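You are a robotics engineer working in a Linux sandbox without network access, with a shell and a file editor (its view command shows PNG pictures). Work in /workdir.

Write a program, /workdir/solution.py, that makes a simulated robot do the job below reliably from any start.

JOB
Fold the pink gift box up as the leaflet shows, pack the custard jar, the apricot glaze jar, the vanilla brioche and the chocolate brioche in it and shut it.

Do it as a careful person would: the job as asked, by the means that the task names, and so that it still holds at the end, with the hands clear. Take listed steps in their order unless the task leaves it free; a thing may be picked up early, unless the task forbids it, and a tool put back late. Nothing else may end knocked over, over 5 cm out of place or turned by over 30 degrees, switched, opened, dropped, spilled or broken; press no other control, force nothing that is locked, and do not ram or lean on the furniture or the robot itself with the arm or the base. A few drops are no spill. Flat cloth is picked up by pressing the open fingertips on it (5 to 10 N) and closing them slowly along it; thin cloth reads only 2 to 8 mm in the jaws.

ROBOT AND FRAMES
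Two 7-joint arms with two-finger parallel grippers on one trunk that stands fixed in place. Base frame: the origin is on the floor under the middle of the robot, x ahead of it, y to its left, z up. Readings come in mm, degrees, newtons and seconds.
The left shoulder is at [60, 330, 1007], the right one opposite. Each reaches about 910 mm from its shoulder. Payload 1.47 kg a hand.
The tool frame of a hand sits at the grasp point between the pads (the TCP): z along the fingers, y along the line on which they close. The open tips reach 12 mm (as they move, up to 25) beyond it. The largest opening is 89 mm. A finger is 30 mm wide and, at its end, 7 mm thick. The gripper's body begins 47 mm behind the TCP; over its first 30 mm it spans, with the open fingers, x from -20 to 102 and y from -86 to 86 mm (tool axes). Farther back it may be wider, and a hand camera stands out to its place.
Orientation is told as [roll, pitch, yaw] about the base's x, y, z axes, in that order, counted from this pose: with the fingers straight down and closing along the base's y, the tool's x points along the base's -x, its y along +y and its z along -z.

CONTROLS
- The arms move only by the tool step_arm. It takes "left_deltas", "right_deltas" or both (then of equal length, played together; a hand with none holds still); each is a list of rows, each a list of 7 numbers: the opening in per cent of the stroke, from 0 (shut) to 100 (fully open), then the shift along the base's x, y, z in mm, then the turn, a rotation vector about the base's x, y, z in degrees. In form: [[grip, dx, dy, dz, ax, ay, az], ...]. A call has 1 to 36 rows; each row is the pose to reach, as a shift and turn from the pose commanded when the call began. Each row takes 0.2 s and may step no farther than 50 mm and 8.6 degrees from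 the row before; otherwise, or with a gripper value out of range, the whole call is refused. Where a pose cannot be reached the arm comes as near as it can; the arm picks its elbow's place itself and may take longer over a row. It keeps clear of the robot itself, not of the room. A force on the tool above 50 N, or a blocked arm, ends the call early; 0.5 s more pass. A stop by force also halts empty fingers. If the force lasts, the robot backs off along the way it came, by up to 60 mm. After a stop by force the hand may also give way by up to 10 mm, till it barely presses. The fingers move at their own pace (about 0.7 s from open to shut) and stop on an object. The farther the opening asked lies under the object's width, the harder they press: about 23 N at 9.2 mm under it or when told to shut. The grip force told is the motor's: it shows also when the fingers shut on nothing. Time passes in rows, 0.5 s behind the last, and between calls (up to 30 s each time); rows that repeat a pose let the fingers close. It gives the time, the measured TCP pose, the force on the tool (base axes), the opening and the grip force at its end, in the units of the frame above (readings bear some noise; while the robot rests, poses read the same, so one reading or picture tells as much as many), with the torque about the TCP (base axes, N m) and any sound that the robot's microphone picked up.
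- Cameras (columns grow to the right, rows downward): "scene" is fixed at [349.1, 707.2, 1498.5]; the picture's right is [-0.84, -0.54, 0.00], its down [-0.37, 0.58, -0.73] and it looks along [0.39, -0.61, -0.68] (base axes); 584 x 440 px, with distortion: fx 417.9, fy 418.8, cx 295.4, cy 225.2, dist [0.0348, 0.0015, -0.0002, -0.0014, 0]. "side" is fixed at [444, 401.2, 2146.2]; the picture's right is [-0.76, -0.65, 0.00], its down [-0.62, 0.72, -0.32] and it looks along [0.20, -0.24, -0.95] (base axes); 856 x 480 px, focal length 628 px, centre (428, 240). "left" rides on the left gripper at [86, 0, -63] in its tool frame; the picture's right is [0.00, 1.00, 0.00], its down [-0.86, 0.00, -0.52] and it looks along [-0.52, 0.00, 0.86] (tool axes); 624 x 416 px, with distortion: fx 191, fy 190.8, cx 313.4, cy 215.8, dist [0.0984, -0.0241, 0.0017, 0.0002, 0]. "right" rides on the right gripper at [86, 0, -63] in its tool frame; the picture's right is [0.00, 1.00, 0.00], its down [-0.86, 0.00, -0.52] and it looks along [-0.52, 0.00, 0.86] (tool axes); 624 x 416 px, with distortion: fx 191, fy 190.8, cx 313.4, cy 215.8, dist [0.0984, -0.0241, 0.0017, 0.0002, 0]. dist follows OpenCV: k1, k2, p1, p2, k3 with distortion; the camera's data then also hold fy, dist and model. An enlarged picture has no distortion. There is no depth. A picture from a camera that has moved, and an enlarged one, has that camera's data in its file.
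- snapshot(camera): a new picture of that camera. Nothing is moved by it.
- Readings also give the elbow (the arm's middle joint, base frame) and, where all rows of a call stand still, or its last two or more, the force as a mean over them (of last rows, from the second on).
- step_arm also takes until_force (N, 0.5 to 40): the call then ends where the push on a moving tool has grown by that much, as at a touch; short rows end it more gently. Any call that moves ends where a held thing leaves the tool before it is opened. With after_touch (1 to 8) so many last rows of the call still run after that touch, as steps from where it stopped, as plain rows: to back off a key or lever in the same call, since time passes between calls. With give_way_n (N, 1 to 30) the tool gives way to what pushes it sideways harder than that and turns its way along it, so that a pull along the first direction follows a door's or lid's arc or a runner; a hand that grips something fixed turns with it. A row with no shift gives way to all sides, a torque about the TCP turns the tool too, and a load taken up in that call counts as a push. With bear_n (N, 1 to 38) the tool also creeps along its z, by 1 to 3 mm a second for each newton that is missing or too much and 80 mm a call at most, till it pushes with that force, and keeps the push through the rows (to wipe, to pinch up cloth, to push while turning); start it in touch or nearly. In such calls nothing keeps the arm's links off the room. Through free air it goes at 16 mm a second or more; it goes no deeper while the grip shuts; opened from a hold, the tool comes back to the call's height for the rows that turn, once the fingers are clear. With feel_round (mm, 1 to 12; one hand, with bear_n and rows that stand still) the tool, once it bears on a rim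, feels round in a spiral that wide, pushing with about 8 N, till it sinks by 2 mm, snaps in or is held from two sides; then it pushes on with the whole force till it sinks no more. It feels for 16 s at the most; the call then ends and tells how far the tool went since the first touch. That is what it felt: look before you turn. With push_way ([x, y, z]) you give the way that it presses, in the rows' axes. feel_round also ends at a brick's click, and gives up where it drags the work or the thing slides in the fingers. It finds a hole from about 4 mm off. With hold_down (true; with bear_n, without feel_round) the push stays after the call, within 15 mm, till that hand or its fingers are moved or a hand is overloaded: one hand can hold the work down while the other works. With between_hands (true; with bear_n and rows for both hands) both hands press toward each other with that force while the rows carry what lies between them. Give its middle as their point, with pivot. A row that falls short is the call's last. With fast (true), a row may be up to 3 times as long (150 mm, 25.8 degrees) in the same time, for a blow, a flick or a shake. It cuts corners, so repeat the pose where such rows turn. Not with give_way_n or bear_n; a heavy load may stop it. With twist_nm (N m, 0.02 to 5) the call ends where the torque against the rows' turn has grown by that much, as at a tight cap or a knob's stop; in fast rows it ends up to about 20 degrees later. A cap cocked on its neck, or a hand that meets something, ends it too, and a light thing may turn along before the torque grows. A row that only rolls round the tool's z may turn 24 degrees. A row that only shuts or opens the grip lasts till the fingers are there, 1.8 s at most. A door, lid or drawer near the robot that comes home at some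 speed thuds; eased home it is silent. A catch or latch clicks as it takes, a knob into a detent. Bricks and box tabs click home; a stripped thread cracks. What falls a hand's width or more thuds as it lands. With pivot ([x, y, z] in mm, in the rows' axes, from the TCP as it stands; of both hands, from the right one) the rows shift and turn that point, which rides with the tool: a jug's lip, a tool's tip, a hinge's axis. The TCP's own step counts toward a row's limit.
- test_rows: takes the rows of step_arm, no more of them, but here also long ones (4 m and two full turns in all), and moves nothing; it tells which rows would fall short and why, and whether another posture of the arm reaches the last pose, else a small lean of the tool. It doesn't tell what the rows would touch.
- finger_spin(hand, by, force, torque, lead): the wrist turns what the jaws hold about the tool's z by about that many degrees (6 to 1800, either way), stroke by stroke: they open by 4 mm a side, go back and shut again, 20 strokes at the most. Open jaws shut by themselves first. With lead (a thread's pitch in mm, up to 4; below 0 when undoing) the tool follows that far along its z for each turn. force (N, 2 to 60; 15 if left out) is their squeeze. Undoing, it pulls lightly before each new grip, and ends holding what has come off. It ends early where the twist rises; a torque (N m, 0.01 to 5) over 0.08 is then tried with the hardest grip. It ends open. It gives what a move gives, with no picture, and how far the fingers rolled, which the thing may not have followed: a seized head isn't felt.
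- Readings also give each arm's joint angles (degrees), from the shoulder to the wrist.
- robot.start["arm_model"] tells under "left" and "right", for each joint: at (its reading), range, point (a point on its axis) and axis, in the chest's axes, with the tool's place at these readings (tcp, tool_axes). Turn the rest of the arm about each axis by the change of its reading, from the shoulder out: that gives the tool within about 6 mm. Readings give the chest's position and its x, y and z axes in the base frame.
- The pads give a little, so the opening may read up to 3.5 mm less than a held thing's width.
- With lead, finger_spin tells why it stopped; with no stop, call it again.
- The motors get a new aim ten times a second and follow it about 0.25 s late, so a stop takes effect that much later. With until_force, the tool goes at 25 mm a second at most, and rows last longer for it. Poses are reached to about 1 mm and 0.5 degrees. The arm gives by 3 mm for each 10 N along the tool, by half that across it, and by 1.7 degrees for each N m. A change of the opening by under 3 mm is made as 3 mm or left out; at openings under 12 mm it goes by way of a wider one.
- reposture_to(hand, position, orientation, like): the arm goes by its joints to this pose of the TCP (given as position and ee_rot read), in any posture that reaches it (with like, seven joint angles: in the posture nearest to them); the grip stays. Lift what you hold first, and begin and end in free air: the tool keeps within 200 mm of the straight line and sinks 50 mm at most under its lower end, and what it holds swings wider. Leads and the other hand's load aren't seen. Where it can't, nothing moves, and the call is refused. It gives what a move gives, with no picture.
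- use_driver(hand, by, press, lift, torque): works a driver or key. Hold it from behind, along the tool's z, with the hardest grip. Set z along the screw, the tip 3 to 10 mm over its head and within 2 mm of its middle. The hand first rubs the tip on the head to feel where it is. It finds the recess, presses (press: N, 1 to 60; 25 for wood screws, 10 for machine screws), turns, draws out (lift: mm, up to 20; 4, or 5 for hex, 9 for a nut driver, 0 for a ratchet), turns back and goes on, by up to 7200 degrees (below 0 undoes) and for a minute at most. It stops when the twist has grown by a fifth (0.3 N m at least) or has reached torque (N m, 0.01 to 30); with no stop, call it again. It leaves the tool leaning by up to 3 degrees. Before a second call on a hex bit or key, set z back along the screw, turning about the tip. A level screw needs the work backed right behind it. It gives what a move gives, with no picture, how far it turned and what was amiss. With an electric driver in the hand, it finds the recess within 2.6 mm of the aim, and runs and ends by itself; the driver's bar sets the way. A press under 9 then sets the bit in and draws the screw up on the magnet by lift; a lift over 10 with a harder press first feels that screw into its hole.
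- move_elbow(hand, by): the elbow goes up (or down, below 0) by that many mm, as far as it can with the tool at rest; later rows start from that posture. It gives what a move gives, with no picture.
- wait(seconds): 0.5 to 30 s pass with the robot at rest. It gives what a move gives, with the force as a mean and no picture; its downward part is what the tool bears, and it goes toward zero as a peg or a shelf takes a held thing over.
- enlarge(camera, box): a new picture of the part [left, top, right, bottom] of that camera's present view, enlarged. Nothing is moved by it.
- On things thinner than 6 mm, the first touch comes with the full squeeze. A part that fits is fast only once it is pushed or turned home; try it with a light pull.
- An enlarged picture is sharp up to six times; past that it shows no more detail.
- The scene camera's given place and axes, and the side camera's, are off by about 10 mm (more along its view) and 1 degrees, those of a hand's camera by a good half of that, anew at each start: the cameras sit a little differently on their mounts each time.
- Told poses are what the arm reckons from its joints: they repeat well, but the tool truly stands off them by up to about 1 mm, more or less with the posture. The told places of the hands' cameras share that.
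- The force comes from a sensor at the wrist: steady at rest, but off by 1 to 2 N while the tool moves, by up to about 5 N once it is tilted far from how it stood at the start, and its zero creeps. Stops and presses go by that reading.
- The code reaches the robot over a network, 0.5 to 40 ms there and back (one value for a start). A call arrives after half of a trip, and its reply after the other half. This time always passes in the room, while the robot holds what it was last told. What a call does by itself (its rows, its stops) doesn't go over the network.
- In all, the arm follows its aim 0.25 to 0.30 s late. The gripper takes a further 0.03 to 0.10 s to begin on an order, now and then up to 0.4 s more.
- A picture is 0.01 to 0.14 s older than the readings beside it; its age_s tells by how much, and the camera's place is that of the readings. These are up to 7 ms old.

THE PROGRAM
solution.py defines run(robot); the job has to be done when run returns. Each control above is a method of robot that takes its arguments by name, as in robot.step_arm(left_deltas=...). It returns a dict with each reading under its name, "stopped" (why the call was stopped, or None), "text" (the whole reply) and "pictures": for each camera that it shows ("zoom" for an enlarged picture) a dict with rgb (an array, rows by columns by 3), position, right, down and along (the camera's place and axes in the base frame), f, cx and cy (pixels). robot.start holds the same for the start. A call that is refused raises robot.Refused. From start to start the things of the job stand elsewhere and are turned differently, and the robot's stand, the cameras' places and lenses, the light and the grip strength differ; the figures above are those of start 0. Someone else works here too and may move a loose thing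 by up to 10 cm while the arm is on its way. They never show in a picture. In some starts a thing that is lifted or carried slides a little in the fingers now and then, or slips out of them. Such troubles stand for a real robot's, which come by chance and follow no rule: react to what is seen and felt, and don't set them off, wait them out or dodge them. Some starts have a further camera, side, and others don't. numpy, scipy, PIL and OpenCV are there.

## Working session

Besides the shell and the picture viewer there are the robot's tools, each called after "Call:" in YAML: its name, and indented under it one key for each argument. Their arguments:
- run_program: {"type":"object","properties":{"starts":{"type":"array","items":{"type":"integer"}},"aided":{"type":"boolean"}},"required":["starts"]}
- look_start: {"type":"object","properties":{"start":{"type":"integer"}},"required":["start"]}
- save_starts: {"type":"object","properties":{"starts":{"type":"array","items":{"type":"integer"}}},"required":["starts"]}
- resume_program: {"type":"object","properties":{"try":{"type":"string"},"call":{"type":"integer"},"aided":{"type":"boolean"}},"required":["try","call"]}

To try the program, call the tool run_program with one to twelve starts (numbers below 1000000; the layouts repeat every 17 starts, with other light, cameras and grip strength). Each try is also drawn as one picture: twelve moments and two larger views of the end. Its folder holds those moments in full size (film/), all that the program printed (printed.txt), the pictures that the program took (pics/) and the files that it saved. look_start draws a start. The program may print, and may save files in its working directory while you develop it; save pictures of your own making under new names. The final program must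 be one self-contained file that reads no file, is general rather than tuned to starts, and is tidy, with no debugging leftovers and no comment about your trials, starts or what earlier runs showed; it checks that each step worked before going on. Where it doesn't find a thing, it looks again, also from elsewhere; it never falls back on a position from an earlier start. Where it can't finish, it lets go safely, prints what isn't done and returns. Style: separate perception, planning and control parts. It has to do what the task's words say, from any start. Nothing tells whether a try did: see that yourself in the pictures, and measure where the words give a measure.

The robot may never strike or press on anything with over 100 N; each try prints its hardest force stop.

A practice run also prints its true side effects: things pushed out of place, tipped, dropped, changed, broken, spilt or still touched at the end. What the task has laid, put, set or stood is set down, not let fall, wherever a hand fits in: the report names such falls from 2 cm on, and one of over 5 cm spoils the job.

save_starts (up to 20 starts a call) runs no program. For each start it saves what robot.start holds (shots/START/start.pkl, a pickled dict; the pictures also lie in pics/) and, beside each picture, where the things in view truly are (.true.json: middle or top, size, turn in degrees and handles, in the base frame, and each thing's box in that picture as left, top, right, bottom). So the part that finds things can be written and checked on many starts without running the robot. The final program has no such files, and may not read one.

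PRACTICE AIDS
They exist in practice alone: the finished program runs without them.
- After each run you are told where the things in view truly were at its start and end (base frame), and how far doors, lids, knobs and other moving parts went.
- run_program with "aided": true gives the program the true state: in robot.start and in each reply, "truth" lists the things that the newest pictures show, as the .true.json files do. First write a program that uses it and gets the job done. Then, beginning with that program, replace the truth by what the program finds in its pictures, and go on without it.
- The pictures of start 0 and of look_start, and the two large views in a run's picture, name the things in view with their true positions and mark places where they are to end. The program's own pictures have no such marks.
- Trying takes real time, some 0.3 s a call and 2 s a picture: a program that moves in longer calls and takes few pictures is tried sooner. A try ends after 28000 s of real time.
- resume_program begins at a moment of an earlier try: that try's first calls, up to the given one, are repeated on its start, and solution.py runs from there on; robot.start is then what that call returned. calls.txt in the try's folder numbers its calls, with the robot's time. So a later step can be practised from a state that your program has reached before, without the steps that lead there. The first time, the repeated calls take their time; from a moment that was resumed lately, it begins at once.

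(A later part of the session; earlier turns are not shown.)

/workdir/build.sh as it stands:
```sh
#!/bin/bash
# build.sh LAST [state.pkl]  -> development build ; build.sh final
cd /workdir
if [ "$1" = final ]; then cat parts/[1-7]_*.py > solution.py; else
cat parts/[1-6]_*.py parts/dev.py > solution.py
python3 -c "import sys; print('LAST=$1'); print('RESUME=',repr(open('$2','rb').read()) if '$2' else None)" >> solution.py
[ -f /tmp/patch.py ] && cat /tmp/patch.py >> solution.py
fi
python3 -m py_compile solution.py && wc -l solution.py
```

```bash
cd /workdir; cat parts/2_perception.py parts/3_things.py parts/dev.py
```

```text
# ======================================================================================
# Perception: pictures
# ======================================================================================

PINK = 0.055


def sample(image, pixels):
    """The image's values at these (column, row) places, of any shape."""
    flat = np.asarray(pixels, np.float32).reshape(-1, 2)
    padded = np.pad(flat, ((0, -len(flat) % 256), (0, 0))).reshape(-1, 256, 2)
    values = cv2.remap(image, padded, None, cv2.INTER_LINEAR, borderMode=cv2.BORDER_REPLICATE)
    return values.reshape(-1, *image.shape[2:])[:len(flat)].reshape(pixels.shape[:-1] + image.shape[2:])


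class View:
    """One picture with its camera.  A mount is the camera's shift and turn off its told place."""

    def __init__(self, camera, picture, mount=np.zeros(6)):
        self.camera = camera
        self.rgb = np.asarray(picture["rgb"], np.float32)
        self.size = vec(self.rgb.shape[1], self.rgb.shape[0])
        self.told_p = np.array(picture["position"], float)
        self.told_R = axes(picture["along"], picture["right"])
        self.focal = vec(picture["f"], picture.get("fy") or picture["f"])
        self.centre = vec(picture["cx"], picture["cy"])
        self.dist = np.array(picture.get("dist") if picture.get("dist") is not None else np.zeros(5), float)
        self.set_mount(mount)
        self.smooth = cv2.GaussianBlur(self.rgb, (0, 0), 0.8)
        self.light = self.smooth.sum(axis=2)
        magenta = self.smooth[..., 0] + self.smooth[..., 2] - 2 * self.smooth[..., 1]
        ratio = magenta / (self.light + 30)
        plain = ratio[(ratio < PINK) & (self.light > 150)]
        self.magenta = magenta - np.float32(np.median(plain) if plain.size else 0) * self.light
        self.pink = self.magenta / (self.light + 30)
        self.warmth = (self.smooth[..., 0] - self.smooth[..., 2]) / (self.light + 30)
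        self.hidden = np.zeros(self.light.shape, np.float32)
        self.coarse = None
        if camera in NAME.values():
            self.hide_own_fingers()

    def set_mount(self, mount):
        self.p = self.told_p + self.told_R @ mount[:3]
        self.R = self.told_R @ from_rotvec(mount[3:])

    def depth(self, points):
        return (points - self.p) @ self.R[:, 2]

    def project(self, points):
        c = (np.asarray(points, float) - self.p) @ self.R
        n = c[..., :2] / np.maximum(c[..., 2:], 1.0)
        x, y, r2 = n[..., 0], n[..., 1], np.minimum((n ** 2).sum(axis=-1), 4.0)
        k1, k2, p1, p2, k3 = self.dist
        tangential = np.stack([2 * p1 * x * y + p2 * (r2 + 2 * x * x), p1 * (r2 + 2 * y * y) + 2 * p2 * x * y], -1)
        return (n * (1 + r2 * (k1 + r2 * (k2 + r2 * k3)))[..., None] + tangential) * self.focal + self.centre

    def shows(self, points, margin=3):
        """Which points lie in the picture and are not hidden by the robot."""
        px = self.project(points)
        inside = (px > margin).all(axis=-1) & (px < self.size - 1 - margin).all(axis=-1)
        return inside & (self.depth(points) > 25) & (sample(self.hidden, np.clip(px, -9, 9999)) < 0.1)

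    def hide_own_fingers(self):
        dark = cv2.morphologyEx((self.smooth.max(axis=2) < 62).astype(np.uint8), cv2.MORPH_OPEN, np.ones((5, 5)))
        dark[:int(0.55 * self.size[1])] = 0
        patches = cv2.connectedComponents(dark)[1]
        dark[~np.isin(patches, patches[int(0.9 * self.size[1]):])] = 0
        self.hidden[cv2.dilate(dark, np.ones((9, 9))) > 0] = 1
        self.hidden[int(0.93 * self.size[1]):] = 1

    def hide_balls(self, balls):
        """Leave out what lies behind these (x, y, z, radius) balls."""
        for ball in balls:
            away = np.linalg.norm(ball[:3] - self.p)
            if away > ball[3] and self.depth(ball[:3]) > 0.25 * away:
                ring = axes(ball[:3] - self.p, self.R[:, 0] + 0.3 * self.R[:, 1])
                turn = np.arange(0, 360, 30)
                rim = ball[:3] + ball[3] * (np.outer(cos(turn), ring[:, 0]) + np.outer(sin(turn), ring[:, 1]))
                cv2.fillPoly(self.hidden, [np.clip(self.project(rim), -3000, 3000).astype(np.int32)], 1)

    def coarse_masks(self):
        """At half size: which pixels are not hidden, and which are pink."""
        if self.coarse is None:
            size = tuple(int(x * 0.5) for x in self.size)
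            hidden, pink = (cv2.resize(x, size, interpolation=cv2.INTER_AREA) for x in (self.hidden, self.pink))
            self.coarse = (hidden < 0.1, (pink > PINK) & (cv2.resize(self.warmth, size) < 0.2))
        return self.coarse

    def from_above(self, image, xs, ys, z):
        """The image laid on a level plane, and which of its cells the picture shows."""
        grid = np.stack(np.broadcast_arrays(xs[:, None], ys[None, :], z), axis=-1).astype(float)
        return sample(image, np.clip(self.project(grid), -9, 9999)), self.shows(grid)


# ======================================================================================
# Perception: the box, by its pink outline
# ======================================================================================

def outline_samples(step=7.0):
    """For each panel: points along its outline, their outward normals, and which lie on a hinge."""
    samples = {}
    for name, (_, hinge, away, outline) in PANELS.items():
        corners, points, normals = np.array(outline, float), [], []
        for a, b in zip(corners, np.roll(corners, -1, axis=0)):
            count = max(1, int(round(np.linalg.norm(b - a) / step)))
            normal = unit([b[1] - a[1], a[0] - b[0]])
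            points += [a + (b - a) * (i + 0.5) / count for i in range(count)]
            normals += [normal * np.sign(normal @ (a - corners.mean(axis=0)))] * count
        points = np.array(points)
        hinges = [panel[1:3] for other, panel in PANELS.items() if panel[0] and name in (other, panel[0])]
        hinged = np.any([abs((points - h) @ d) < 0.1 for h, d in hinges], axis=0)
        samples[name] = (points, np.array(normals), hinged)
    return samples


SAMPLES = outline_samples()
SAMPLE_PANEL = np.concatenate([[i] * len(s[0]) for i, s in enumerate(SAMPLES.values())])
SAMPLE_AT, SAMPLE_OUT, SAMPLE_HINGED = (np.concatenate([s[k] for s in SAMPLES.values()]) for k in range(3))


def outline_points(frames, eye):
    """The outline samples in the base frame, on the faces turned to the eye, and their directions."""
    R = np.array([f[0] for f in frames.values()])[SAMPLE_PANEL]
    t = np.array([f[1] for f in frames.values()])[SAMPLE_PANEL]
    middle = np.einsum("nij,nj->ni", R[:, :, :2], SAMPLE_AT) + MID * R[:, :, 2] + t
    out = np.einsum("nij,nj->ni", R[:, :, :2], SAMPLE_OUT)
    along = np.cross(R[:, :, 2], out)
    face = R[:, :, 2] * np.sign(((eye - middle) * R[:, :, 2]).sum(axis=1))[:, None]
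    grazing = np.cross(along, eye - middle)
    grazing *= (np.sign((grazing * out).sum(axis=1)) / np.linalg.norm(grazing, axis=1))[:, None]
    return middle + MID * np.where(SAMPLE_HINGED[:, None], grazing, face), along, out


def silhouette(view, box, scale=1.0):
    """The pixels that the box would cover."""
    mask = np.zeros((int(view.size[1] * scale), int(view.size[0] * scale)), np.uint8)
    points = outline_points(box.frames(), view.p)[0]
    pixels = np.clip((view.project(points) + 0.5) * scale - 0.5, -3000, 3000)
    ahead = view.depth(points) > 15
    for i in range(len(PANELS)):
        own = (SAMPLE_PANEL == i) & ahead
        if own.sum() > 2:
            cv2.fillPoly(mask, [np.round(pixels[own] * 8).astype(np.int32)], 1, shift=3)
    return mask


def find_edges(view, box, reach):
    """Look, within reach mm of the box's outline, for where the pink ends.

    Gives the samples expected to show, their normals in the picture, and the edges (nan: none).
    """
    points, along, out = outline_points(box.frames(), view.p)
    pixels = view.project(points)
    normal = (view.project(points + along) - pixels) @ np.array([[0.0, 1.0], [-1.0, 0.0]])
    length = np.linalg.norm(normal, axis=1) + 1e-9
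    outward = ((view.project(points + out) - pixels) * normal).sum(axis=1) / length
    normal *= (np.sign(outward) / length)[:, None]
    pixel = view.depth(points) / view.focal[0]
    cover, spots = silhouette(view, box).astype(np.float32), np.clip(pixels, -9, 9999)
    free = sum(sample(cover, spots + k * normal) for k in (2.5, 5.0)) < 0.1
    solid = sample(cover, spots - 4.0 * normal) > 0.9
    index = np.flatnonzero(free & solid & view.shows(points, 6) & (abs(outward) * pixel > 0.12))
    if not len(index):
        return index, np.zeros((0, 2)), np.zeros((0, 2))
    pixels, normal, span = pixels[index], normal[index], np.clip(reach / pixel[index], 2.5, 40)
    steps = np.arange(-np.ceil(span.max()) - 3, np.ceil(span.max()) + 4)
    line = pixels[:, None] + steps[None, :, None] * normal[:, None]
    magenta, pink, hidden = (sample(image, line) for image in (view.magenta, view.pink, view.hidden))
    drop = magenta[:, :-2] - magenta[:, 2:]
    before, fall, after = drop[:, 1:-3], drop[:, 2:-2], drop[:, 3:-1]
    edge = ((fall >= before) & (fall > after) & (fall > 0.25 * magenta[:, :-6]) & (pink[:, :-6] > PINK)
            & (pink[:, 6:] < PINK) & (hidden[:, 6:] < 0.1) & (abs(steps[3:-3]) <= span[:, None]))
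    best, rows = np.where(edge, abs(steps[3:-3]), 999).argmin(axis=1), np.arange(len(index))
    a, b, c = before[rows, best], fall[rows, best], after[rows, best]
    offset = steps[3:-3][best] + 0.5 * (c - a) / np.maximum(2 * b - a - c, 1e-6)
    return index, normal, pixels + normal * np.where(edge[rows, best], offset, np.nan)[:, None]


def fit_box(views, box, doubt, mounts=None, reaches=(25, 18, 12, 8, 5, 4, 3, 3)):
    """Fit the values named in doubt (with how far each may be off) to the pink outline.

    With mounts, those of the views' cameras are fitted too, in place.
    """
    keys = list(doubt)
    cameras = sorted({view.camera for view in views}) if mounts is not None else []
    spread = np.r_[[doubt[k] for k in keys], [x for c in cameras for x in MOUNT_DOUBT[c]]]
    prior = np.r_[[box[k] for k in keys], np.zeros(6 * len(cameras))]
    x = np.r_[prior[:len(keys)], [m for c in cameras for m in mounts[c]]]

    def unpack(values):
        for i, camera in enumerate(cameras):
            mounts[camera] = values[len(keys) + 6 * i:][:6].copy()
        for view in views if cameras else []:
            view.set_mount(mounts[view.camera])
        return box.but(dict(zip(keys, values)))

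    def misses(values, matches):
        frames = unpack(values).frames()
        return np.concatenate([
            ((view.project(outline_points(frames, view.p)[0][index]) - edges) * normal).sum(axis=1)
            for view, (index, normal, edges) in zip(views, matches)])

    for reach in reaches:
        matches = [find_edges(view, unpack(x), reach) for view in views]
        matches = [tuple(part[np.isfinite(m[2][:, 0])] for part in m) for m in matches]
        miss = misses(x, matches)
        if len(miss) < 12:
            break
        slope = np.column_stack([(misses(x + 0.05 * e, matches) - miss) / 0.05 for e in np.eye(len(x))])
        step = np.zeros(len(x))
        for _ in range(4):
            weight = 1 / (1 + ((miss + slope @ step) / (reach / 4)) ** 2) / (reach / 3) ** 2
            step = -np.linalg.solve(slope.T @ (weight[:, None] * slope) + np.diag(spread ** -2.0),
                                    slope.T @ (weight * miss) + (x - prior) / spread ** 2)
        x = x + step
    return unpack(x)


MOUNT_DOUBT = {"left": [5] * 3 + [0.6] * 3, "right": [5] * 3 + [0.6] * 3, "scene": [15] * 3 + [1.2] * 3}


def agreement(views, box, panels=None, within=3.0):
    """The share of the outline (of these panels) that is found where it is expected, and its count."""
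    wanted = [i for i, name in enumerate(PANELS) if panels is None or name in panels]
    found = []
    for view in views:
        index, _, edges = find_edges(view, box, within)
        found += list(np.isfinite(edges[np.isin(SAMPLE_PANEL[index], wanted), 0]))
    return (np.mean(found) if found else 0.0), len(found)


def mismatch(views, box):
    """The share of the box's pixels in which the pictures and the model differ about pink."""
    wrong = area = 0
    for view in views:
        model, (seen, pink) = silhouette(view, box, 0.5) > 0, view.coarse_masks()
        wrong += np.count_nonzero(seen & (pink != model))
        area += np.count_nonzero(seen & (pink | model))
    return wrong / max(area, 1)


def search_box(views, box, doubt):
    """Step the values named in doubt, from far steps to near ones, while the pictures fit better."""
    def cost(trial):
        return mismatch(views, trial) + 2e-4 * sum(((trial[k] - box[k]) / doubt[k]) ** 2 for k in doubt)

    best, least = box, cost(box)
    for share in (2.0, 1.0, 0.5, 0.25):
        for _ in range(6):
            before = best
            for key, way in itertools.product(doubt, (1, -1)):
                trial = best.but({key: best[key] + way * share * doubt[key]})
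                if cost(trial) < least:
                    best, least = trial, cost(trial)
            if best is before:
                break
    return best


def refit_box(views, box, doubt):
    """The box near where it is expected or, if it does not show there, wherever it has got to."""
    fitted = fit_box(views, search_box(views, box, doubt), doubt)
    if agreement(views, fitted)[0] < 0.75:
        wide = {**doubt, "x": 40, "y": 40, "yaw": 15}
        other = fit_box(views, search_box(views, search_box(views, box, wide), wide), wide)
        if agreement(views, other)[0] > agreement(views, fitted)[0]:
            return other
    return fitted


def search_flat_blank(views, heights):
    """Where the flat blank lies, at its best match over all places, turns and these heights."""
    cell, best = 6.0, (-np.inf, None)
    xs, ys, around = np.arange(-150, 1350, cell), np.arange(-800, 1100, cell), int(350 / cell)
    shapes = {}
    for yaw in range(-180, 180, 4):
        shape = np.zeros((2 * around + 1,) * 2, np.uint8)
        for panel in PANELS.values():
            corners = np.array(panel[3]) @ rot(UP, yaw)[:2, :2].T / cell + around
            cv2.fillPoly(shape, [np.round(corners[:, ::-1]).astype(np.int32)], 1)
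        shapes[yaw] = (2.0 * shape - cv2.dilate(shape, np.ones((9, 9)))).astype(np.float32)
    for z in heights:
        laid = [view.from_above(view.pink, xs, ys, z + CARD) for view in views]
        votes = sum(np.where(pink > PINK, 1.0, -1.0) * seen for pink, seen in laid).astype(np.float32)
        for yaw, shape in shapes.items():
            _, score, _, (j, i) = cv2.minMaxLoc(cv2.matchTemplate(votes, shape, cv2.TM_CCORR))
            if score > best[0]:
                best = (score, Box({"x": xs[i + around], "y": ys[j + around], "z": z, "yaw": yaw}))
    return best[1]


# ======================================================================================
# Perception: the table's edge, the board and what stands on it
# ======================================================================================

BOARD_SIDE, BOARD_HEIGHT = 180.0, 12.0
ITEM_HEIGHT = 44.0


def find_table_edge(views, box):
    """A frame on the table's front edge, its x across the table, where the grey top gives way to the floor."""
    xs, ys = np.arange(box["x"] - 400, box["x"] + 40), np.arange(box["y"] - 520, box["y"] + 440, 8.0)
    spots = []
    for view in views:
        warmth, seen = view.from_above(view.warmth, xs, ys, box["z"])
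        seen &= view.from_above(view.pink, xs, ys, box["z"])[0] < PINK / 2
        warmth = cv2.blur(warmth, (1, 5))
        floor, top = warmth[:-24], warmth[24:]
        clear = cv2.erode(seen.astype(np.uint8), np.ones((33, 1)))[12:-12] > 0
        half = (floor + top) / 2
        passes = (warmth[12:-12] > half) & (warmth[13:-11] <= half)
        overlooked = (xs[12:-12] < view.p[0] - 5)[:, None]
        i, j = np.nonzero(clear & passes & overlooked & (floor - top > 0.03) & (floor < 0.16))
        spots += [(xs[a + 12] + 0.5, ys[b] - box["y"]) for a, b in zip(i, j)]
    if len(spots) < 20:
        return None
    x, y = np.array(spots).T
    trials = [(slope, np.histogram(x - slope * y, np.arange(xs[0] - 200, xs[-1] + 200, 2.0)))
              for slope in np.linspace(-0.3, 0.3, 121)]
    slope, (counts, bins) = max(trials, key=lambda t: np.convolve(t[1][0], [1, 2, 1], "same").max())
    near = abs(x - slope * y - bins[np.convolve(counts, [1, 2, 1], "same").argmax()] - 1) < 4
    if near.sum() < 20:
        return None
    slope, offset = np.polyfit(y[near], x[near], 1)
    return Frame(offset - slope * box["y"], 0, box["z"], -np.degrees(np.arctan(slope)))


def find_board(views, table):
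    """The corners of the wooden board, or None."""
    cell = 3.0
    xs, ys = np.arange(table.o[0] - 30, 1100, cell), np.arange(-800, 800, cell)
    wood = seen_by = 0
    for view in views:
        warmth, seen = view.from_above(view.warmth, xs, ys, table.o[2] + BOARD_HEIGHT)
        wood = wood + (seen & (warmth > 0.16) & (view.from_above(view.pink, xs, ys, table.o[2])[0] < PINK))
        seen_by = seen_by + seen
    mask = cv2.morphologyEx((wood > 0.55 * np.maximum(seen_by, 1)).astype(np.uint8), cv2.MORPH_CLOSE, np.ones((7, 7)))
    best = (0.35, None)
    for contour in cv2.findContours(mask, cv2.RETR_EXTERNAL, cv2.CHAIN_APPROX_SIMPLE)[0]:
        rect = cv2.minAreaRect(contour)
        misfit = max(abs(side * cell / BOARD_SIDE - 1) for side in rect[1])
        if misfit < best[0]:
            best = (misfit, cv2.boxPoints(rect)[:, ::-1] * cell + (xs[0], ys[0]))
    return best[1]


def ramp(values, nought, one):
    return np.clip((values - nought) / (one - nought), 0, 1)


def colours(view):
    """For each colour of the items, how far each pixel has it (0 to 1), judged against the grey table."""
    log = np.log(view.smooth + 4)
    tone = np.stack([log[..., 0] - log[..., 1], log[..., 1] - log[..., 2], log[..., 1]], axis=-1)
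    grey = (abs(tone[..., 0]) < 0.12) & (abs(tone[..., 1]) < 0.2) & (view.hidden < 0.1) & (view.light > 100)
    red, yellow, light = np.moveaxis(tone - (np.median(tone[grey], axis=0) if grey.any() else 0), -1, 0)
    rich, orange = ramp(yellow, 0.44, 0.58), ramp(red, 0.27, 0.33)
    return {"white": ramp(light, 0.12, 0.36) * ramp(abs(red), 0.16, 0.1) * ramp(abs(yellow), 0.3, 0.16),
            "gold": rich * (1 - orange), "crust": rich * orange, "cocoa": ramp(yellow, 0.52, 0.36) * ramp(light, 0.3, 0.1)}


class Item:
    """A thing to pack.  Its marks are (colour, height, ring that has the colour, ring that has not)."""

    def __init__(self, name, width, squeeze, tilt, slot, marks):
        self.name, self.width, self.squeeze, self.tilt, self.slot, self.marks = name, width, squeeze, tilt, slot, marks

    def holds(self, opening):
        """Whether jaws that were told to squeeze and read this opening have the item between them."""
        return max(self.squeeze + 1, self.width - 10) < opening < self.width + 3


def jar(name, lid, v):
    return Item(name, 45, 30, 40, (33, v), [(lid, 44, (0, 21.5), (23.5, 30))])


def brioche(name, topping, v):
    return Item(name, 54, 45, 25, (-22, v), [("crust", 23, (15, 25.5), (28, 34)), (topping, 41, (0, 8), (13, 18))])


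ITEMS = [jar("custard jar", "white", 40), jar("apricot glaze jar", "gold", -40),
         brioche("vanilla brioche", "gold", 40), brioche("chocolate brioche", "cocoa", -40)]


def find_item(views, item, near, reach, floor):
    """The foot of the item, standing upright at the height floor within reach of near, or None."""
    cell, half, scores = 1.5, 24, []
    xs, ys = (np.arange(c - reach - half * cell, c + reach + (half + 0.5) * cell, cell) for c in near[:2])
    radius = cell * np.hypot(*np.mgrid[-half:half + 1, -half:half + 1])
    for colour, height, *rings in item.marks:
        laid = [view.from_above(colours(view)[colour], xs, ys, floor + height) for view in views]
        votes = sum((value - 0.5) * seen for value, seen in laid) / np.maximum(sum(seen for _, seen in laid), 1)
        inside, outside = ((radius >= low) & (radius <= high) for low, high in rings)
        shape = inside / inside.sum() - outside / outside.sum()
        scores.append(cv2.matchTemplate(votes.astype(np.float32), shape.astype(np.float32), cv2.TM_CCORR))
    score = np.prod(np.maximum(scores, 0), axis=0) ** (1 / len(scores))
    i, j = np.unravel_index(score.argmax(), score.shape)
    return vec(xs[i + half], ys[j + half], floor) if score[i, j] > 0.5 else None


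# ---------------------------------------------------------------- development wrapper
import pickle, traceback, sys, os
TN={"front wall":"front","back wall":"back","lid":"lid","tuck flap":"tuck"}
for _s in SIDES:
    for a,b in (("front ear","front ear"),("back ear","back ear"),("lid wing","wing"),("outer wall","outer"),("wall top","top"),("inner wall","inner")): TN[f"{NAME[_s]} {a}"]=(b,_s)
def short(k): return k if isinstance(k,str) else NAME[k[1]][0].upper()+"".join(w[0] for w in k[0].split())
FILM=None; JOB=[]
class Spy:
    def __init__(s,robot): s.r=robot; s.start=robot.start; s.Refused=robot.Refused; s.truth={}; s.when={}; s.n=0; s.k=0; s.moved=0; s.see(robot.start)
    def see(s,r):
        for t in r.get("truth") or []:
            n=t["name"].replace("pink gift box","").strip() or "box"; n=TN.get(n,n); s.truth[n]=t; s.when[n]=s.n
    def __getattr__(s,name):
        def call(**k):
            try: r=getattr(s.r,name)(**k)
            except s.Refused as e: print("   refused",name,str(e)[:90]); s.n+=1; raise
            s.n+=1
            if name in("step_arm","reposture_to","wait"): s.moved=s.n
            if name=="move_elbow": print("   elbow",k["hand"],np.round(r[k["hand"]+"_joint angles"]))
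            s.see(r)
            ex=[l for l in r["text"].split("\n") if ("heard" in l or "stopped in" in l or "out of reach" in l or "fall short" in l) and "as much as was" not in l]
            if FILM and name in("step_arm","reposture_to") and FILM[0]<=s.k<FILM[1]:
                fr=[f for f in traceback.extract_stack() if f.name not in("call","go","shift","grip","feel","note","fly","prepare","reposture")][-1]
                px=JOB[0].scene.project(JOB[0].box.frame.point(FILM[2])); h=FILM[3]*JOB[0].scene.focal[0]/JOB[0].scene.depth(JOB[0].box.frame.point(FILM[2]))
                s.see(s.r.enlarge(camera="scene",box=[int(max(px[0]-h,0)),int(max(px[1]-h*.75,0)),int(px[0]+h),int(px[1]+h*.75)]))
                if not all(n in s.fresh() for n in FILM[4]): s.see(s.r.snapshot(camera="side" if "side" in s.start["pictures"] else "left"))
                print(f"   f{s.k} {name[:4]} L{fr.lineno}"," ".join(f"{short(n)}={s.truth[n]['now']:.0f}" if n!="box" else "box%d,%d,%d"%(*s.truth[n]['centre'][:2],s.truth[n]['yaw']+90) for n in FILM[4] if n in s.fresh()),*[np.round(r[h+"_wrist_force"]).astype(int) for h in("left","right")],*[round(r[h+"_opening"]) for h in("left","right")],*[round(r[h+"_position"][2],1) for h in("left","right")],*[np.round(r[h+"_joint angles"]).astype(int) for h in FILM[5:]])
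            if name in("step_arm","wait") and max(np.linalg.norm(r[h+"_wrist_force"]) for h in("left","right"))>27: print(f"   F #{s.r._n} L{[f.lineno for f in traceback.extract_stack() if f.name not in('call','go','shift','grip','feel','wait')][-1]}",*[np.round(r[h+"_wrist_force"]).astype(int) for h in("left","right")])
            s.k+=name in("step_arm","reposture_to")
            if ex: print(f"   #{s.r._n} {name[:4]}",re.sub(r"the commanded pose.*|\(1 is at the shoulder\)|row \d+, ","", " | ".join(ex))[:170])
            return r
        return call
    def fresh(s): return [k for k in s.truth if s.when[k]>=s.moved]
def tell(job,tag,folds=()):
    sp=job.rig.robot; b=job.box; o=f"{tag} #{sp.r._n} box {b['x']:.1f},{b['y']:.1f},{b['yaw']:.1f} ag%.2f/%d"%agreement(job.views,b)
    if "box" in sp.fresh():
        t=sp.truth["box"]; o+=f" err({b['x']-t['centre'][0]:.1f},{b['y']-t['centre'][1]:.1f},{wrap(b['yaw']-90-t['yaw']):.1f})"+(f" TILT{t['tilt']}" if t.get('tilt',0)>1 else "")
    for k in PANELS:
        t=sp.truth[k]["now"] if k in sp.fresh() and "now" in sp.truth[k] else None
        if k in folds: o+=f" {short(k)}={b[k]:.0f}"+(f"/{t:.0f}" if t is not None else "")
        elif t is not None and abs(t-b[k])>2.5: o+=f" ({short(k)}={b[k]:.0f}/{t:.0f})"
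    print(o)
def spy_on(job):
    g=job.glance
    def glance(folds=None):
        try: g(folds)
        finally: tell(job,"  see",folds or ())
    job.glance=glance
def peek(job,tag,*names):
    sp=job.rig.robot
    for cam in ("side","left","right","scene"):
        if all(n in sp.fresh() for n in names): break
        try: sp.snapshot(camera=cam)
        except Exception: pass
    print(f"  peek {tag} #{sp.r._n}"," ".join(f"{short(n)}={sp.truth[n]['now']:.1f}" for n in names if n in sp.fresh()),*[np.round(job.rig.force(s),1) for s in SIDES],[round(job.rig.measured(s).w,1) for s in SIDES])
def run(robot):
    job=Job(Spy(robot)); JOB.append(job); spy_on(job); steps=job.steps(); first=0
    if RESUME:
        d=pickle.loads(RESUME); first=d.pop("i"); job.rig.mounts=d.pop("mounts")
        job.box=Box(d.pop("box")); job.table=Frame(*d.pop("table")); pk=d.pop('pk',{}); job.packed={i:pk[i.name] for i in ITEMS if i.name in pk}; job.__dict__.update(d); job.scene=job.rig.snapshot("scene")
    for i,(name,step) in list(enumerate(steps))[first:LAST]:
        try: step()
        except Trouble as e:
            print("TROUBLE",name,e,"line",[f.lineno for f in traceback.extract_tb(sys.exc_info()[2])][1:3]); return
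        if i==0: tell(job,"survey"); print("   z %.1f edge %.1f yaw %.1f"%(job.box["z"],job.table.o[0],job.table.yaw),np.round(job.board.mean(0)),[(c[0],np.round(m,1).tolist()) for c,m in job.rig.mounts.items()])
        pickle.dump(dict(i=i+1,mounts=job.rig.mounts,box=job.box.values,table=(*job.table.o,job.table.yaw),board=job.board,pk={i.name:f for i,f in job.packed.items()}),open(f"state{i+1}.pkl","wb"))
        print(f"== {i+1} done: {name} resume {robot._n-1} t={job.rig.readings['time']:.0f}")
```

```bash
cd /workdir; cat src/e044.py; cat reach.py; cat dry.py; cat /tmp/o.py; cat sheet.py; tail -60 runs/073_start0/printed.txt
```

```text
def run(robot):
    g = Rig(robot); g.cams={"scene":g.note(robot.snapshot(camera="scene"))["pictures"]["scene"]}
    fr=(np.array([540,110,740.0]),np.eye(3))
    L=lambda say:(look(g,say,HANDS,at=(20,0,110),mm=170),print("   ",peek(g,"LLW","RLW","lid")))
    P=lambda s,b,w=0,out=0,lid=-9:wingpinch(fr,s,lid,b,w,58,out)
    for s in (1,-1): g.cmd[NAME[s]]=P(s,0)
    g.go(**both(lambda s:[P(s,0,lid=x).shifted([0,0,-1.5]) for x in np.linspace(-9,30,8)]),mm=10); L("bent")
    g.go(**both(lambda s:[P(s,0,lid=x) for x in np.linspace(30,3,6)]+[P(s,x,lid=3) for x in np.linspace(0,78,12)]+[P(s,x,lid=np.interp(x,[40,78],[11,3])) for x in np.linspace(78,40,8)]),mm=10); joints(g)
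    g.go(**both(lambda s:[P(s,40,25,lid=11)]*3)); g.go(**both(lambda s:P(s,40,25,70,lid=11))); L("free")
    K=lambda s,lid,**k:corner(fr,s,lid,**k)
    g.go(**both(lambda s:[K(s,10,gap=6,out=80).shifted([0,0,50]),K(s,10,gap=6,out=80)]))
    g.go(**both(lambda s:K(s,10,gap=6)),mm=6); L("in")
    g.go(**both(lambda s:[K(s,x) for x in np.linspace(10,52,10)]),mm=8); L("lid52")
    g.go(**both(lambda s:[K(s,52,out=8),K(s,52,out=8,w=65),K(s,52,out=8,w=80)]),mm=4); L("opened")
    g.go(right=[K(-1,52,out=12,w=80,gap=25),K(-1,52,out=110,w=80,gap=25),tuckpush(fr,52,60).shifted([-40,-90,30]),tuckpush(fr,52,60).shifted([-20,0,0])]); joints(g)
    g.go(right=[tuckpush(fr,52,x,r=33) for x in np.linspace(60,119,8)],mm=8); L("tucked"); joints(g)
    g.go(left=[K(1,x,out=8,w=80) for x in np.linspace(52,69,5)],right=[tuckpush(fr,x,119,r=np.interp(x,[52,69],[33,23])) for x in np.linspace(52,69,5)],mm=5); L("entered")
    g.go(right=g.cmd["right"].shifted([-40,-20,20]),mm=10); L("off")
    if g.truth["lid"]["now"]<55: return
    g.go(right=[g.cmd["right"].shifted([0,0,50]),lidpress(fr,55),lidpress(fr,70)],mm=15)
    g.go(right=lidpress(fr,74),mm=3); g.go(left=[K(1,69,out=8,w=80,gap=30),K(1,69,out=100,w=80,gap=60)])
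    g.go(right=[lidpress(fr,x) for x in np.linspace(74,85,5)],mm=4); L("85")
    g.go(right=lidpress(fr,90,dz=12),mm=2,opts=dict(until_force=15)); L("home")
    g.go(right=g.cmd["right"].shifted([0,0,90]),mm=5); home(g); L("free"); g.note(robot.wait(seconds=20)); L("later")
"offline: joint comfort of every move for several edges and boards"
import sys,glob,pickle,inspect,numpy as np
code=''.join(open(f).read() for f in sorted(glob.glob('/workdir/parts/[1-6]_*.py'))); exec(compile(code,'sol','exec'))
LINES=code.split('\n'); ONLY=sys.argv[1:]; OUT={}
st=pickle.load(open('/workdir/shots/0/start.pkl','rb'))
chest, turn = np.array(st["chest position"]), np.array(st["chest axes"]).T
ARM={k: Arm(st["arm_model"][NAME[k]], chest, turn) for k in SIDES}
def plain(k,q):
    "J4 and J6 with the elbow up; stretch as a negative J4"
    a=ARM[k]; reach=q.backed(247).p-a.shoulder; az=np.degrees(np.arctan2(reach[1],reach[0])); keep=a.range; a.range=keep*0+(-400,400); r=[]
    for roll,bend in ((0,70),(0,-40),(100,50),(-100,50)):
        j=a.solve(q,(az,10,0,100,roll,bend,0))
        if j is not None and j[3]>20 and abs(wrap(j[0]-az))<90 and -95<j[5]<178: r.append(j)
    a.range=keep
    return min(r,key=lambda j:abs(j[4])) if r else None
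class Fake(Rig):
    def __init__(s): s.readings=st; s.arm=ARM; s.sent=dict(PARK); s.aim=dict(PARK); s.clicks=0; s.on=False
    def measured(s,k): return s.sent[k]
    def go(s,paths,frame=None,mm=40,deg=8,carrying=False):
        for k,path in paths.items():
            path=[frame.pose(q) if frame else q for q in (path if isinstance(path,list) else [path])]
            s.sent[k]=s.aim[k]=path[-1]
            if not s.on: continue
            fr=[f for f in inspect.stack(0) if f.filename=='sol' and isinstance(f.frame.f_locals.get('self'),Job)][0]
            for q in path[::len(path)//4+1]+path[-1:]:
                j=plain(k,q); bad=None
                if j is None: bad=(99,"X")
                elif j[3]>158: bad=(j[3]-158,f"fold{j[3]:.0f}")
                elif j[3]<42: bad=(42-j[3],f"far{j[3]:.0f}")
                elif abs(j[4])>100: bad=(1,f"r{j[4]:.0f}b{j[5]:.0f}")
                if bad:
                    d=OUT.setdefault((STEP,fr.lineno,NAME[k][0]),{}); d[TAG]=max(d.get(TAG,(0,"")),bad)
    def feel(s,k,by,force): s.shift(k,np.array(by)*(0.4 if force>5 or force==2 else 1))
    def wait(s,t): pass
    def fly(s,poses,frame=None): s.go(poses,frame)
    def prepare(s,k,path,frame): s.go({k:path[0]},frame)
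    def snapshot(s,c): return None
require=lambda c,m:None
find_item=lambda *a:None
if __name__=="__main__":
  for TAG,(e,bx,by,yw) in {"7":(312,502,-283,83),"12":(306,482,-124,81),"13":(363,627,-78,33),"0":(463,722,-264,5),"9":(399,558,-89,69),"11":(420,708,-111,61)}.items():
    job=Job.__new__(Job); job.rig=Fake(); job.packed={}
    job.table=Frame(e,0,740,0); job.board=np.array([(-1,1),(1,1),(1,-1),(-1,-1.)])*90@rot(UP,yw)[:2,:2].T+(bx,by); job.box=Box(dict(x=520,y=180,z=740,yaw=0))
    job.glance=lambda folds=None:None; job.bring_to_edge=lambda:None
    job.box=job.box.at(working_spot(job.table,job.board,job.box,80,margin=18))
    FEET={it:vec(bx+a,by+b,752) for it,(a,b) in zip(ITEMS,((45,45),(-45,-45),(45,-45),(-45,45)))}
    job.locate=lambda views,item,near,reach:FEET[item]
    AFTER={1:{"lid":0.5,("wing",1):9},2:{"front":79},3:{"back":72}}; spots=[]
    for i,(name,step) in list(enumerate(job.steps()))[1:]:
        STEP=i+1; job.rig.on=not ONLY or str(STEP) in ONLY
        step(); job.box=job.box.but(AFTER.get(i,{}))
        if i<7: spots.append("%.0f,%.0f,%.0f"%(job.box["x"],job.box["y"],job.box["yaw"]))
    print(TAG,*spots)
  for (stp,ln,k),d in sorted(OUT.items()): print(stp,k,LINES[ln-1].strip()[:60].ljust(60)," ".join(t+":"+b[1] for t,b in d.items()))
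"offline run of the job's motions against the expected box: lists near misses"
import sys,glob,pickle,inspect,numpy as np
sys.path.insert(0,'/workdir/src')
from scipy.spatial import cKDTree
import importlib.util
G={}; exec(open('/workdir/src/exp_lib.py').read(),G); src=open('/workdir/src/geo.py').read(); exec(src[src.index('def poly_dist'):src.index('def panel_dist')]+src[src.index('def slab'):src.index('ID=')],G)
code=''.join(open(f).read() for f in sorted(glob.glob('/workdir/parts/[1-6]_*.py'))); exec(compile(code,'sol','exec'))
LINES=code.split('\n'); ONLY=sys.argv[1:]; LIM=7
def short(k): return k if isinstance(k,str) else NAME[k[1]][0].upper()+"".join(w[0] for w in k[0].split())
class Fake(Rig):
    def __init__(s):
        st=pickle.load(open('/workdir/shots/0/start.pkl','rb')); s.readings=st
        chest, turn = np.array(st["chest position"]), np.array(st["chest axes"]).T
        s.arm = {k: Arm(st["arm_model"][NAME[k]], chest, turn) for k in SIDES}
        s.sent=dict(PARK); s.aim=dict(PARK); s.clicks=0; s.on=False
    def measured(s,k): return s.sent[k]
    def go(s,paths,frame=None,mm=40,deg=8,carrying=False):
        paths = {k: path if isinstance(path, list) else [path] for k, path in paths.items()}
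        paths = {k: [frame.pose(q) if frame else q for q in path] for k, path in paths.items()}
        rows=s.rows(s.sent,paths,12,6); F=job.box.frames(); worst={}
        for row in rows:
            s.sent.update(row); s.aim.update(row)
            if not s.on: continue
            C={}
            for k in SIDES:
                q=s.sent[k]; C[k]=[]
                for part,P in G['hand_parts'](q.w).items():
                    X=P[::2]@q.R.T+q.p; C[k].append(X)
                    if k not in row: continue
                    part=NAME[k][0]+'.'+('f' if part[0]=='f' else part)
                    for n,(R,t) in F.items():
                        L=(X-t)@R; L=L[abs(L[:,2]-1.5)<LIM+2]
                        if len(L): worst[part,short(n)]=min(worst.get((part,short(n)),99),(np.hypot(G['poly_dist'](PANELS[n][3],L[:,:2]),L[:,2]-1.5)-1.5).min())
                    on=X[X[:,0]>job.table.o[0]]
                    if len(on): worst[part,'table']=min(worst.get((part,'table'),99),on[:,2].min()-740)
            worst['hand','hand']=min(worst.get(('hand','hand'),99),cKDTree(np.vstack(C[1])).query(np.vstack(C[-1]),distance_upper_bound=99)[0].min()-25)
        bad={}
        for (a,b),d in worst.items():
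            if d<LIM: bad.setdefault(a,[]).append(f"{b}:{d:.0f}")
        if bad:
            fr=[f for f in inspect.stack() if f.filename=='sol' and isinstance(f.frame.f_locals.get('self'),Job)][0]
            print(f"  {LINES[fr.lineno-1].strip()[:70]:70s}"," | ".join(a+" "+" ".join(b) for a,b in bad.items()))
    def feel(s,k,by,force): s.shift(k,np.array(by)*(0.4 if force>5 or force==2 else 1))
    def wait(s,t): pass
    def fly(s,poses,frame=None): s.go(poses,frame)
    def prepare(s,k,path,frame): s.go({k:path[0]},frame)
    def snapshot(s,c): return None
require=lambda c,m:None
job=Job.__new__(Job); job.rig=Fake(); job.packed={}
job.table=Frame(440,0,740,0); job.board=np.array([(500,-100),(680,-100),(680,-280),(500,-280.)]); job.box=Box(dict(x=520,y=180,z=740,yaw=0))
job.glance=lambda folds=None:None; job.bring_to_edge=lambda:None
FEET={it:vec(590+a,-190+b,752) for it,(a,b) in zip(ITEMS,((45,45),(-45,-45),(45,-45),(-45,45)))}
job.locate=lambda views,item,near,reach:FEET[item]
find_item=lambda *a:None
AFTER={1:{"lid":0.5,("wing",1):9},2:{"front":79}}
for i,(name,step) in list(enumerate(job.steps()))[1:]:
    job.rig.on=not ONLY or str(i+1) in ONLY
    if job.rig.on: print(i+1,name)
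    step(); job.box=job.box.but(AFTER.get(i,{}))
import sys,glob,numpy as np
G={}; exec(open('/workdir/src/exp_lib.py').read(),G); src=open('/workdir/src/geo.py').read(); exec(src[src.index('def poly_dist'):src.index('def panel_dist')]+src[src.index('def slab'):src.index('ID=')],G)
exec(''.join(open(f).read() for f in sorted(glob.glob('/workdir/parts/[1-4]_*.py'))))
def short(k): return k if isinstance(k,str) else NAME[k[1]][0].upper()+"".join(w[0] for w in k[0].split())
def near(q,folds,lim=14,skip=()):
    out=[]
    for part,P in G['hand_parts'](q.w).items():
        X=P@q.R.T+q.p
        for n,(R,t) in panel_frames(folds).items():
            L=(X-t)@R; d=(np.hypot(G['poly_dist'](PANELS[n][3],L[:,:2]),L[:,2]-1.5)-1.5).min()
            if d<lim and not (part[0]=='f' and short(n) in skip): out.append(f"{part}/{short(n)}:{d:.0f}")
    return " ".join(out)
import sys,glob,os
from PIL import Image, ImageDraw
# sheet.py run_glob cols width [pattern...]
d=sorted(glob.glob('runs/'+sys.argv[1]+'*'))[-1]; cols=int(sys.argv[2]); W=int(sys.argv[3])
fs=sorted(f for f in glob.glob(d+'/pics/*.png') if not os.path.basename(f).startswith('000'))
if len(sys.argv)>4:
    sel=eval(sys.argv[4]); fs=fs[sel] if isinstance(sel,slice) else [fs[i] for i in sel]
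H=int(W*0.72); rows=(len(fs)+cols-1)//cols
m=Image.new('RGB',(cols*W,rows*H))
for i,f in enumerate(fs):
    im=Image.open(f).convert('RGB'); s=min(W/im.width,H/im.height); im=im.resize((int(im.width*s),int(im.height*s)),Image.LANCZOS)
    im=im.point(lambda v:int(255*(v/255)**0.8))
    ImageDraw.Draw(im).text((3,3),os.path.basename(f)[:-4],fill=(255,255,0)); m.paste(im,((i%cols)*W,(i//cols)*H))
m.save('view/s.png'); print(len(fs))
  see #25 box 563.3,130.8,5.8 ag0.98/729 err(1.3,-0.2,-0.2)
survey #25 box 563.3,130.8,5.8 ag0.98/729 err(1.3,-0.2,-0.2)
   z 740.0 edge 462.9 yaw -0.0 [ 727. -274.] [('l', [-4.5, 0.7, 3.5, -0.4, -0.3, 0.8]), ('r', [1.1, -1.4, 1.6, 0.5, 0.5, 0.2]), ('s', [-5.5, 16.4, 7.6, -0.1, 0.1, 0.5])]
== 1 done: finding the blank and the board resume 24 t=34
  see #29 box 563.3,130.8,5.8 ag0.92/333 err(1.3,-0.2,-0.2)
  see #38 box 544.8,121.7,1.3 ag0.98/729 err(0.8,-0.3,0.3)
  see #63 box 543.4,120.4,0.8 ag0.98/649 err(1.4,-0.6,-0.2) back=79 lid=0/1 Lbe=-1/-1 Lw=9/9 Rbe=-0/-1
== 2 done: folding the back wall resume 62 t=133
  see #83 box 556.3,118.0,7.0 ag0.96/574 err(0.3,-1.0,0.0) front=79/77 back=77 lid=1/1
== 3 done: folding the front wall resume 82 t=205
  see #96 box 549.3,119.8,0.1 ag1.00/436 err(2.3,-1.2,0.1) back=75/75 lid=-0/1 Lfe=-0/0 Lbe=-1
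  see #123 box 548.0,118.8,-0.1 ag0.98/639 err(1.0,-1.2,-0.1) front=78/78 back=71 lid=-1/1 Lfe=84/82 Lbe=83/84 Lw=-6/-5
== 4 done: folding the left ears resume 122 t=298
  see #136 box 549.1,145.2,-0.1 ag0.97/341 err(1.1,-0.8,-0.1) back=71/70 lid=-0/0 Rfe=-3/0 Rbe=-2
  see #155 box 549.6,146.3,-0.0 ag0.96/671 err(0.6,-0.7,-0.0) front=78/78 back=70 lid=-2/0 Rfe=82/83 Rbe=82/82 Rw=-1/0
== 5 done: folding the right ears resume 154 t=374
  see #168 box 586.9,119.4,-0.2 ag0.94/682 err(0.9,-0.6,-0.2) front=78/78 back=70 lid=-1/0
   #183 test left hand would fall short: row 16 (row 16: the arm would meet the other arm; short by 9.0 mm and 4.0 degrees; another posture of the arm reaches the last pose)
   #193 step heard: click, click
  see #205 box 589.1,118.4,-0.7 ag0.93/644 err(1.1,-1.6,-0.7) lid=2/0 Lo=90/90 Lt=90/93 (Li=90/86) (Rfe=90/83)
== 6 done: folding the left wall resume 204 t=474
   #221 step heard: click, click
   #222 step right hand out of reach, approached as far as the arm can: row 1 (row 1: the arm is stretched; short by 0.0 mm and 3.0 degrees)
  see #238 box 583.7,120.7,0.1 ag0.97/634 err(1.7,-1.3,0.1) lid=-9/-8 (Lt=90/93) Ro=92/90 Rt=90/90
== 7 done: folding the right wall resume 237 t=543
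  see #258 box 581.1,122.1,0.1 ag0.97/289 err(-0.9,-0.9,0.1) lid=-10/-8
== 8 done: packing the custard jar resume 259 t=583
  see #279 box 580.6,119.2,0.3 ag0.96/284 err(-0.4,-0.8,0.3) lid=-10/-8
== 9 done: packing the apricot glaze jar resume 280 t=616
  see #299 box 579.0,122.3,-0.6 ag0.94/306 err(-1.0,-0.7,0.4) lid=-10/-8
== 10 done: packing the vanilla brioche resume 300 t=646
  see #319 box 577.6,118.7,0.2 ag0.93/271 err(-0.4,-0.3,0.2) lid=-9/-8
== 11 done: packing the chocolate brioche resume 320 t=676
  see #326 box 580.1,118.3,0.2 ag0.97/635 err(2.1,-0.7,0.2) lid=-8/-8 tuck=-1/-0 (Lt=90/93) (Li=90/86)
  see #347 box 581.9,117.3,0.9 ag0.98/658 err(1.9,-0.7,-0.1) lid=-7/-8 tuck=79/79 (Li=90/87)
== 12 done: folding the tuck flap resume 346 t=740
  see #365 box 584.6,116.3,1.3 ag0.97/618 err(1.6,-1.7,0.3) lid=12/10 tuck=79/79 Lw=36/36 (Li=90/87) Rw=39/37
== 13 done: folding the lid's wings resume 364 t=777
  see #378 box 567.7,116.3,1.5 ag0.95/365 err(-0.3,-1.7,-0.5) lid=43/41 tuck=78/79 (Li=90/87)
  see #393 box 551.3,117.7,7.9 ag0.75/539 err(-1.7,-1.3,-0.1) lid=67/65 (tuck=90/68) (Li=90/87)
TROUBLE shutting the lid the lid does not stay shut line [1747, 1279]
```

```bash
cd /workdir; cat > /tmp/patch.py <<'E'
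FILM=(0,40,(0,0,90),190,["box","lid","tuck",("wing",1),("wing",-1)])
E
./build.sh 14 runs/073_start0/state13.pkl; ls runs | tail -4
```

```text
1832 solution.py
072_start13
073_start0
073_start7
073_start9
```

Call:
resume_program:
  try: "073_start0"
  call: 364
  aided: true

```text
start 0: the program ran to its end; ended at 826 s after 58 calls; force stops 0; side effects: none; picture: runs/074_start0/film.png
truly, at the start (base frame, mm): pink gift box middle [562.0, 131.0, 741.0], turned -84.0 degrees; custard jar middle [673.0, -223.0, 774.0], turned -175.0 degrees; pink gift box inside top [566.0, 132.0, 743.0], turned -84.0 degrees; apricot glaze jar middle [771.0, -304.0, 774.0], turned -175.0 degrees; vanilla brioche middle [762.0, -215.0, 774.0], turned 5.0 degrees; chocolate brioche middle [681.0, -313.0, 774.0], turned 5.0 degrees; pink gift box front wall middle [463.0, 121.0, 741.0], turned to 0.0 degrees (shut 90.0, open 0.0); pink gift box right front ear middle [477.0, -7.0, 741.0], turned to 0.0 degrees (shut 90.0, open 0.0); pink gift box left front ear middle [451.0, 249.0, 741.0], turned to -0.0 degrees (shut 90.0, open 0.0); pink gift box right outer wall middle [576.0, -7.0, 741.0], turned to 0.0 degrees (shut 90.0, open 0.0); pink gift box left outer wall middle [548.0, 270.0, 741.0], turned to 0.0 degrees (shut 90.0, open 0.0); pink gift box right wall top middle [580.0, -46.0, 741.0], turned to 0.0 degrees (shut 90.0, open 0.0); pink gift box back wall middle [661.0, 141.0, 741.0], turned to -0.0 degrees (shut 90.0, open 0.0); pink gift box left wall top middle [544.0, 308.0, 741.0], turned to 0.0 degrees (shut 90.0, open 0.0); pink gift box right inner wall middle [584.0, -84.0, 741.0], turned to 0.0 degrees (shut 90.0, open 0.0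); pink gift box right back ear middle [673.0, 13.0, 741.0], turned to 0.0 degrees (shut 90.0, open 0.0)
truly, at the end (base frame, mm): pink gift box middle [559.0, 119.0, 741.0], turned -83.0 degrees; custard jar middle [590.0, 162.0, 765.0], turned 179.0 degrees; pink gift box inside top [563.0, 119.0, 743.0], turned -83.0 degrees; apricot glaze jar middle [594.0, 81.0, 765.0], turned -168.0 degrees; vanilla brioche middle [532.0, 155.0, 765.0], turned 0.0 degrees; chocolate brioche middle [539.0, 75.0, 765.0], turned 11.0 degrees; pink gift box left wall top middle [547.0, 218.0, 812.0], turned to 92.1 degrees (shut 90.0, open 0.0); pink gift box right wall top middle [570.0, 19.0, 812.0], turned to 90.5 degrees (shut 90.0, open 0.0); pink gift box left lid wing middle [549.0, 210.0, 783.0], turned to 89.2 degrees (shut 90.0, open 0.0); pink gift box left front ear middle [512.0, 214.0, 776.0], turned to 89.6 degrees (shut 90.0, open 0.0); pink gift box lid middle [559.0, 119.0, 810.0], turned to 91.0 degrees (shut 90.0, open 0.0); pink gift box left outer wall middle [547.0, 221.0, 777.0], turned to 89.6 degrees (shut 90.0, open 0.0); pink gift box left inner wall middle [547.0, 214.0, 777.0], turned to 87.4 degrees (shut 90.0, open 0.0); pink gift box right lid wing middle [570.0, 27.0, 783.0], turned to 89.2 degrees (shut 90.0, open 0.0); pink gift box right outer wall middle [571.0, 16.0, 777.0], turned to 89.6 degrees (shut 90.0, open 0.0); pink gift box right inner wall middle [570.0, 23.0, 777.0], turned to 89.0 degrees (shut 90.0, open 0.0)
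truly, parts that move: pink gift box front wall turns from 90 (shut) to 0 (open) degrees: 0 at the start, -4.5 to 130.6 on the way, 89.2 at the end; pink gift box right front ear turns from 90 (shut) to 0 (open) degrees: 0 at the start, 0 to 140.4 on the way, 89.6 at the end; pink gift box left front ear turns from 90 (shut) to 0 (open) degrees: -0 at the start, -0 to 140.5 on the way, 89.6 at the end; pink gift box right outer wall turns from 90 (shut) to 0 (open) degrees: 0 at the start, 0 to 90.4 on the way, 89.6 at the end; pink gift box left outer wall turns from 90 (shut) to 0 (open) degrees: 0 at the start, 0 to 90.4 on the way, 89.6 at the end; pink gift box right wall top turns from 90 (shut) to 0 (open) degrees: 0 at the start, 0 to 97.3 on the way, 90.5 at the end; pink gift box back wall turns from 90 (shut) to 0 (open) degrees: -0 at the start, -0.9 to 137.8 on the way, 91.1 at the end; pink gift box left wall top turns from 90 (shut) to 0 (open) degrees: 0 at the start, 0 to 98.8 on the way, 92.1 at the end
   f0 step L1716 box583,118,1 lid=10 tuck=79 Lw=36 Rw=37 [0 0 0] [0 0 0] 50 79 965.3 1020.4
   f1 step L1716 box583,118,1 lid=10 tuck=79 Lw=36 Rw=37 [0 0 0] [0 0 0] 50 50 965.7 965.9
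   f2 step L1717 box583,118,1 Lw=36 Rw=37 [0 0 0] [ 0  0 -1] 50 50 915.8 914.9
   f3 step L1718 box583,117,1 lid=8 tuck=79 Lw=101 Rw=96 [0 2 1] [-1 -2  0] 50 50 915.7 915.8
   f4 step L1719 box576,118,1 lid=46 Lw=102 Rw=96 [1 2 1] [ 1 -2  1] 50 50 871.7 871.9
   f5 step L1720 box572,118,1 Lw=88 Rw=88 [ 1 -1  3] [1 1 1] 81 80 858.6 858.8
   f6 step L1721 box572,118,1 lid=44 tuck=79 Lw=88 Rw=88 [1 0 1] [0 0 0] 80 79 858.2 878.0
   f7 step L1730 box570,118,2 lid=43 tuck=79 Lw=88 Rw=88 [0 0 1] [0 0 0] 80 0 858.2 930.0
  see #26 box 570.1,116.0,1.0 ag0.92/344 err(0.1,-2.0,-1.0) lid=45/43 tuck=79/79 (Li=90/87)
   f8 step L1733 box560,119,6 lid=43 tuck=79 Lw=88 Rw=88 [ 1 -1  1] [0 0 0] 80 0 858.3 901.4
   f9 step L1734 box561,119,7 lid=42 tuck=125 Lw=88 Rw=88 [1 0 1] [-2 -1  0] 80 0 858.9 860.2
   f10 step L1735 box561,119,7 lid=58 tuck=124 Lw=88 Rw=88 [0 0 8] [-1  0  2] 82 0 839.0 837.6
   f11 step L1737 box561,119,7 lid=60 tuck=104 Lw=89 Rw=89 [1 0 5] [0 0 0] 81 0 837.2 856.2
   f12 step L1738 box561,119,7 lid=62 tuck=104 Lw=89 Rw=89 [0 0 2] [2 0 1] 80 0 834.6 881.3
   f13 step L1739 box559,119,7 lid=71 tuck=103 Lw=89 Rw=89 [0 0 0] [2 0 2] 80 0 833.9 867.8
   f14 step L1740 box559,119,7 lid=71 tuck=103 Rw=89 [0 0 0] [ 1 -1  1] 80 0 889.8 867.7
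   f15 step L1741 box559,119,7 lid=83 tuck=96 Rw=89 [0 0 0] [2 0 2] 80 0 889.6 847.4
   f16 step L1742 box559,119,7 lid=91 tuck=89 Rw=89 [0 0 1] [-1 -3 11] 80 0 889.7 831.8
   f17 step L1743 box559,119,7 lid=91 tuck=89 Rw=89 [0 0 1] [0 0 0] 80 0 889.6 845.2
   f18 step L1744 box559,119,7 lid=91 tuck=89 Lw=89 [0 0 1] [0 0 0] 80 0 889.6 944.8
   f19 step L1310 box559,119,7 lid=91 Lw=89 Rw=89 [0 0 0] [0 0 0] 88 79 1029.7 1020.4
  see #59 box 557.5,117.4,5.9 ag0.83/601 err(-1.5,-1.6,-1.1) lid=85/91 (Li=90/87)
== 14 done: shutting the lid resume 58 t=826
```

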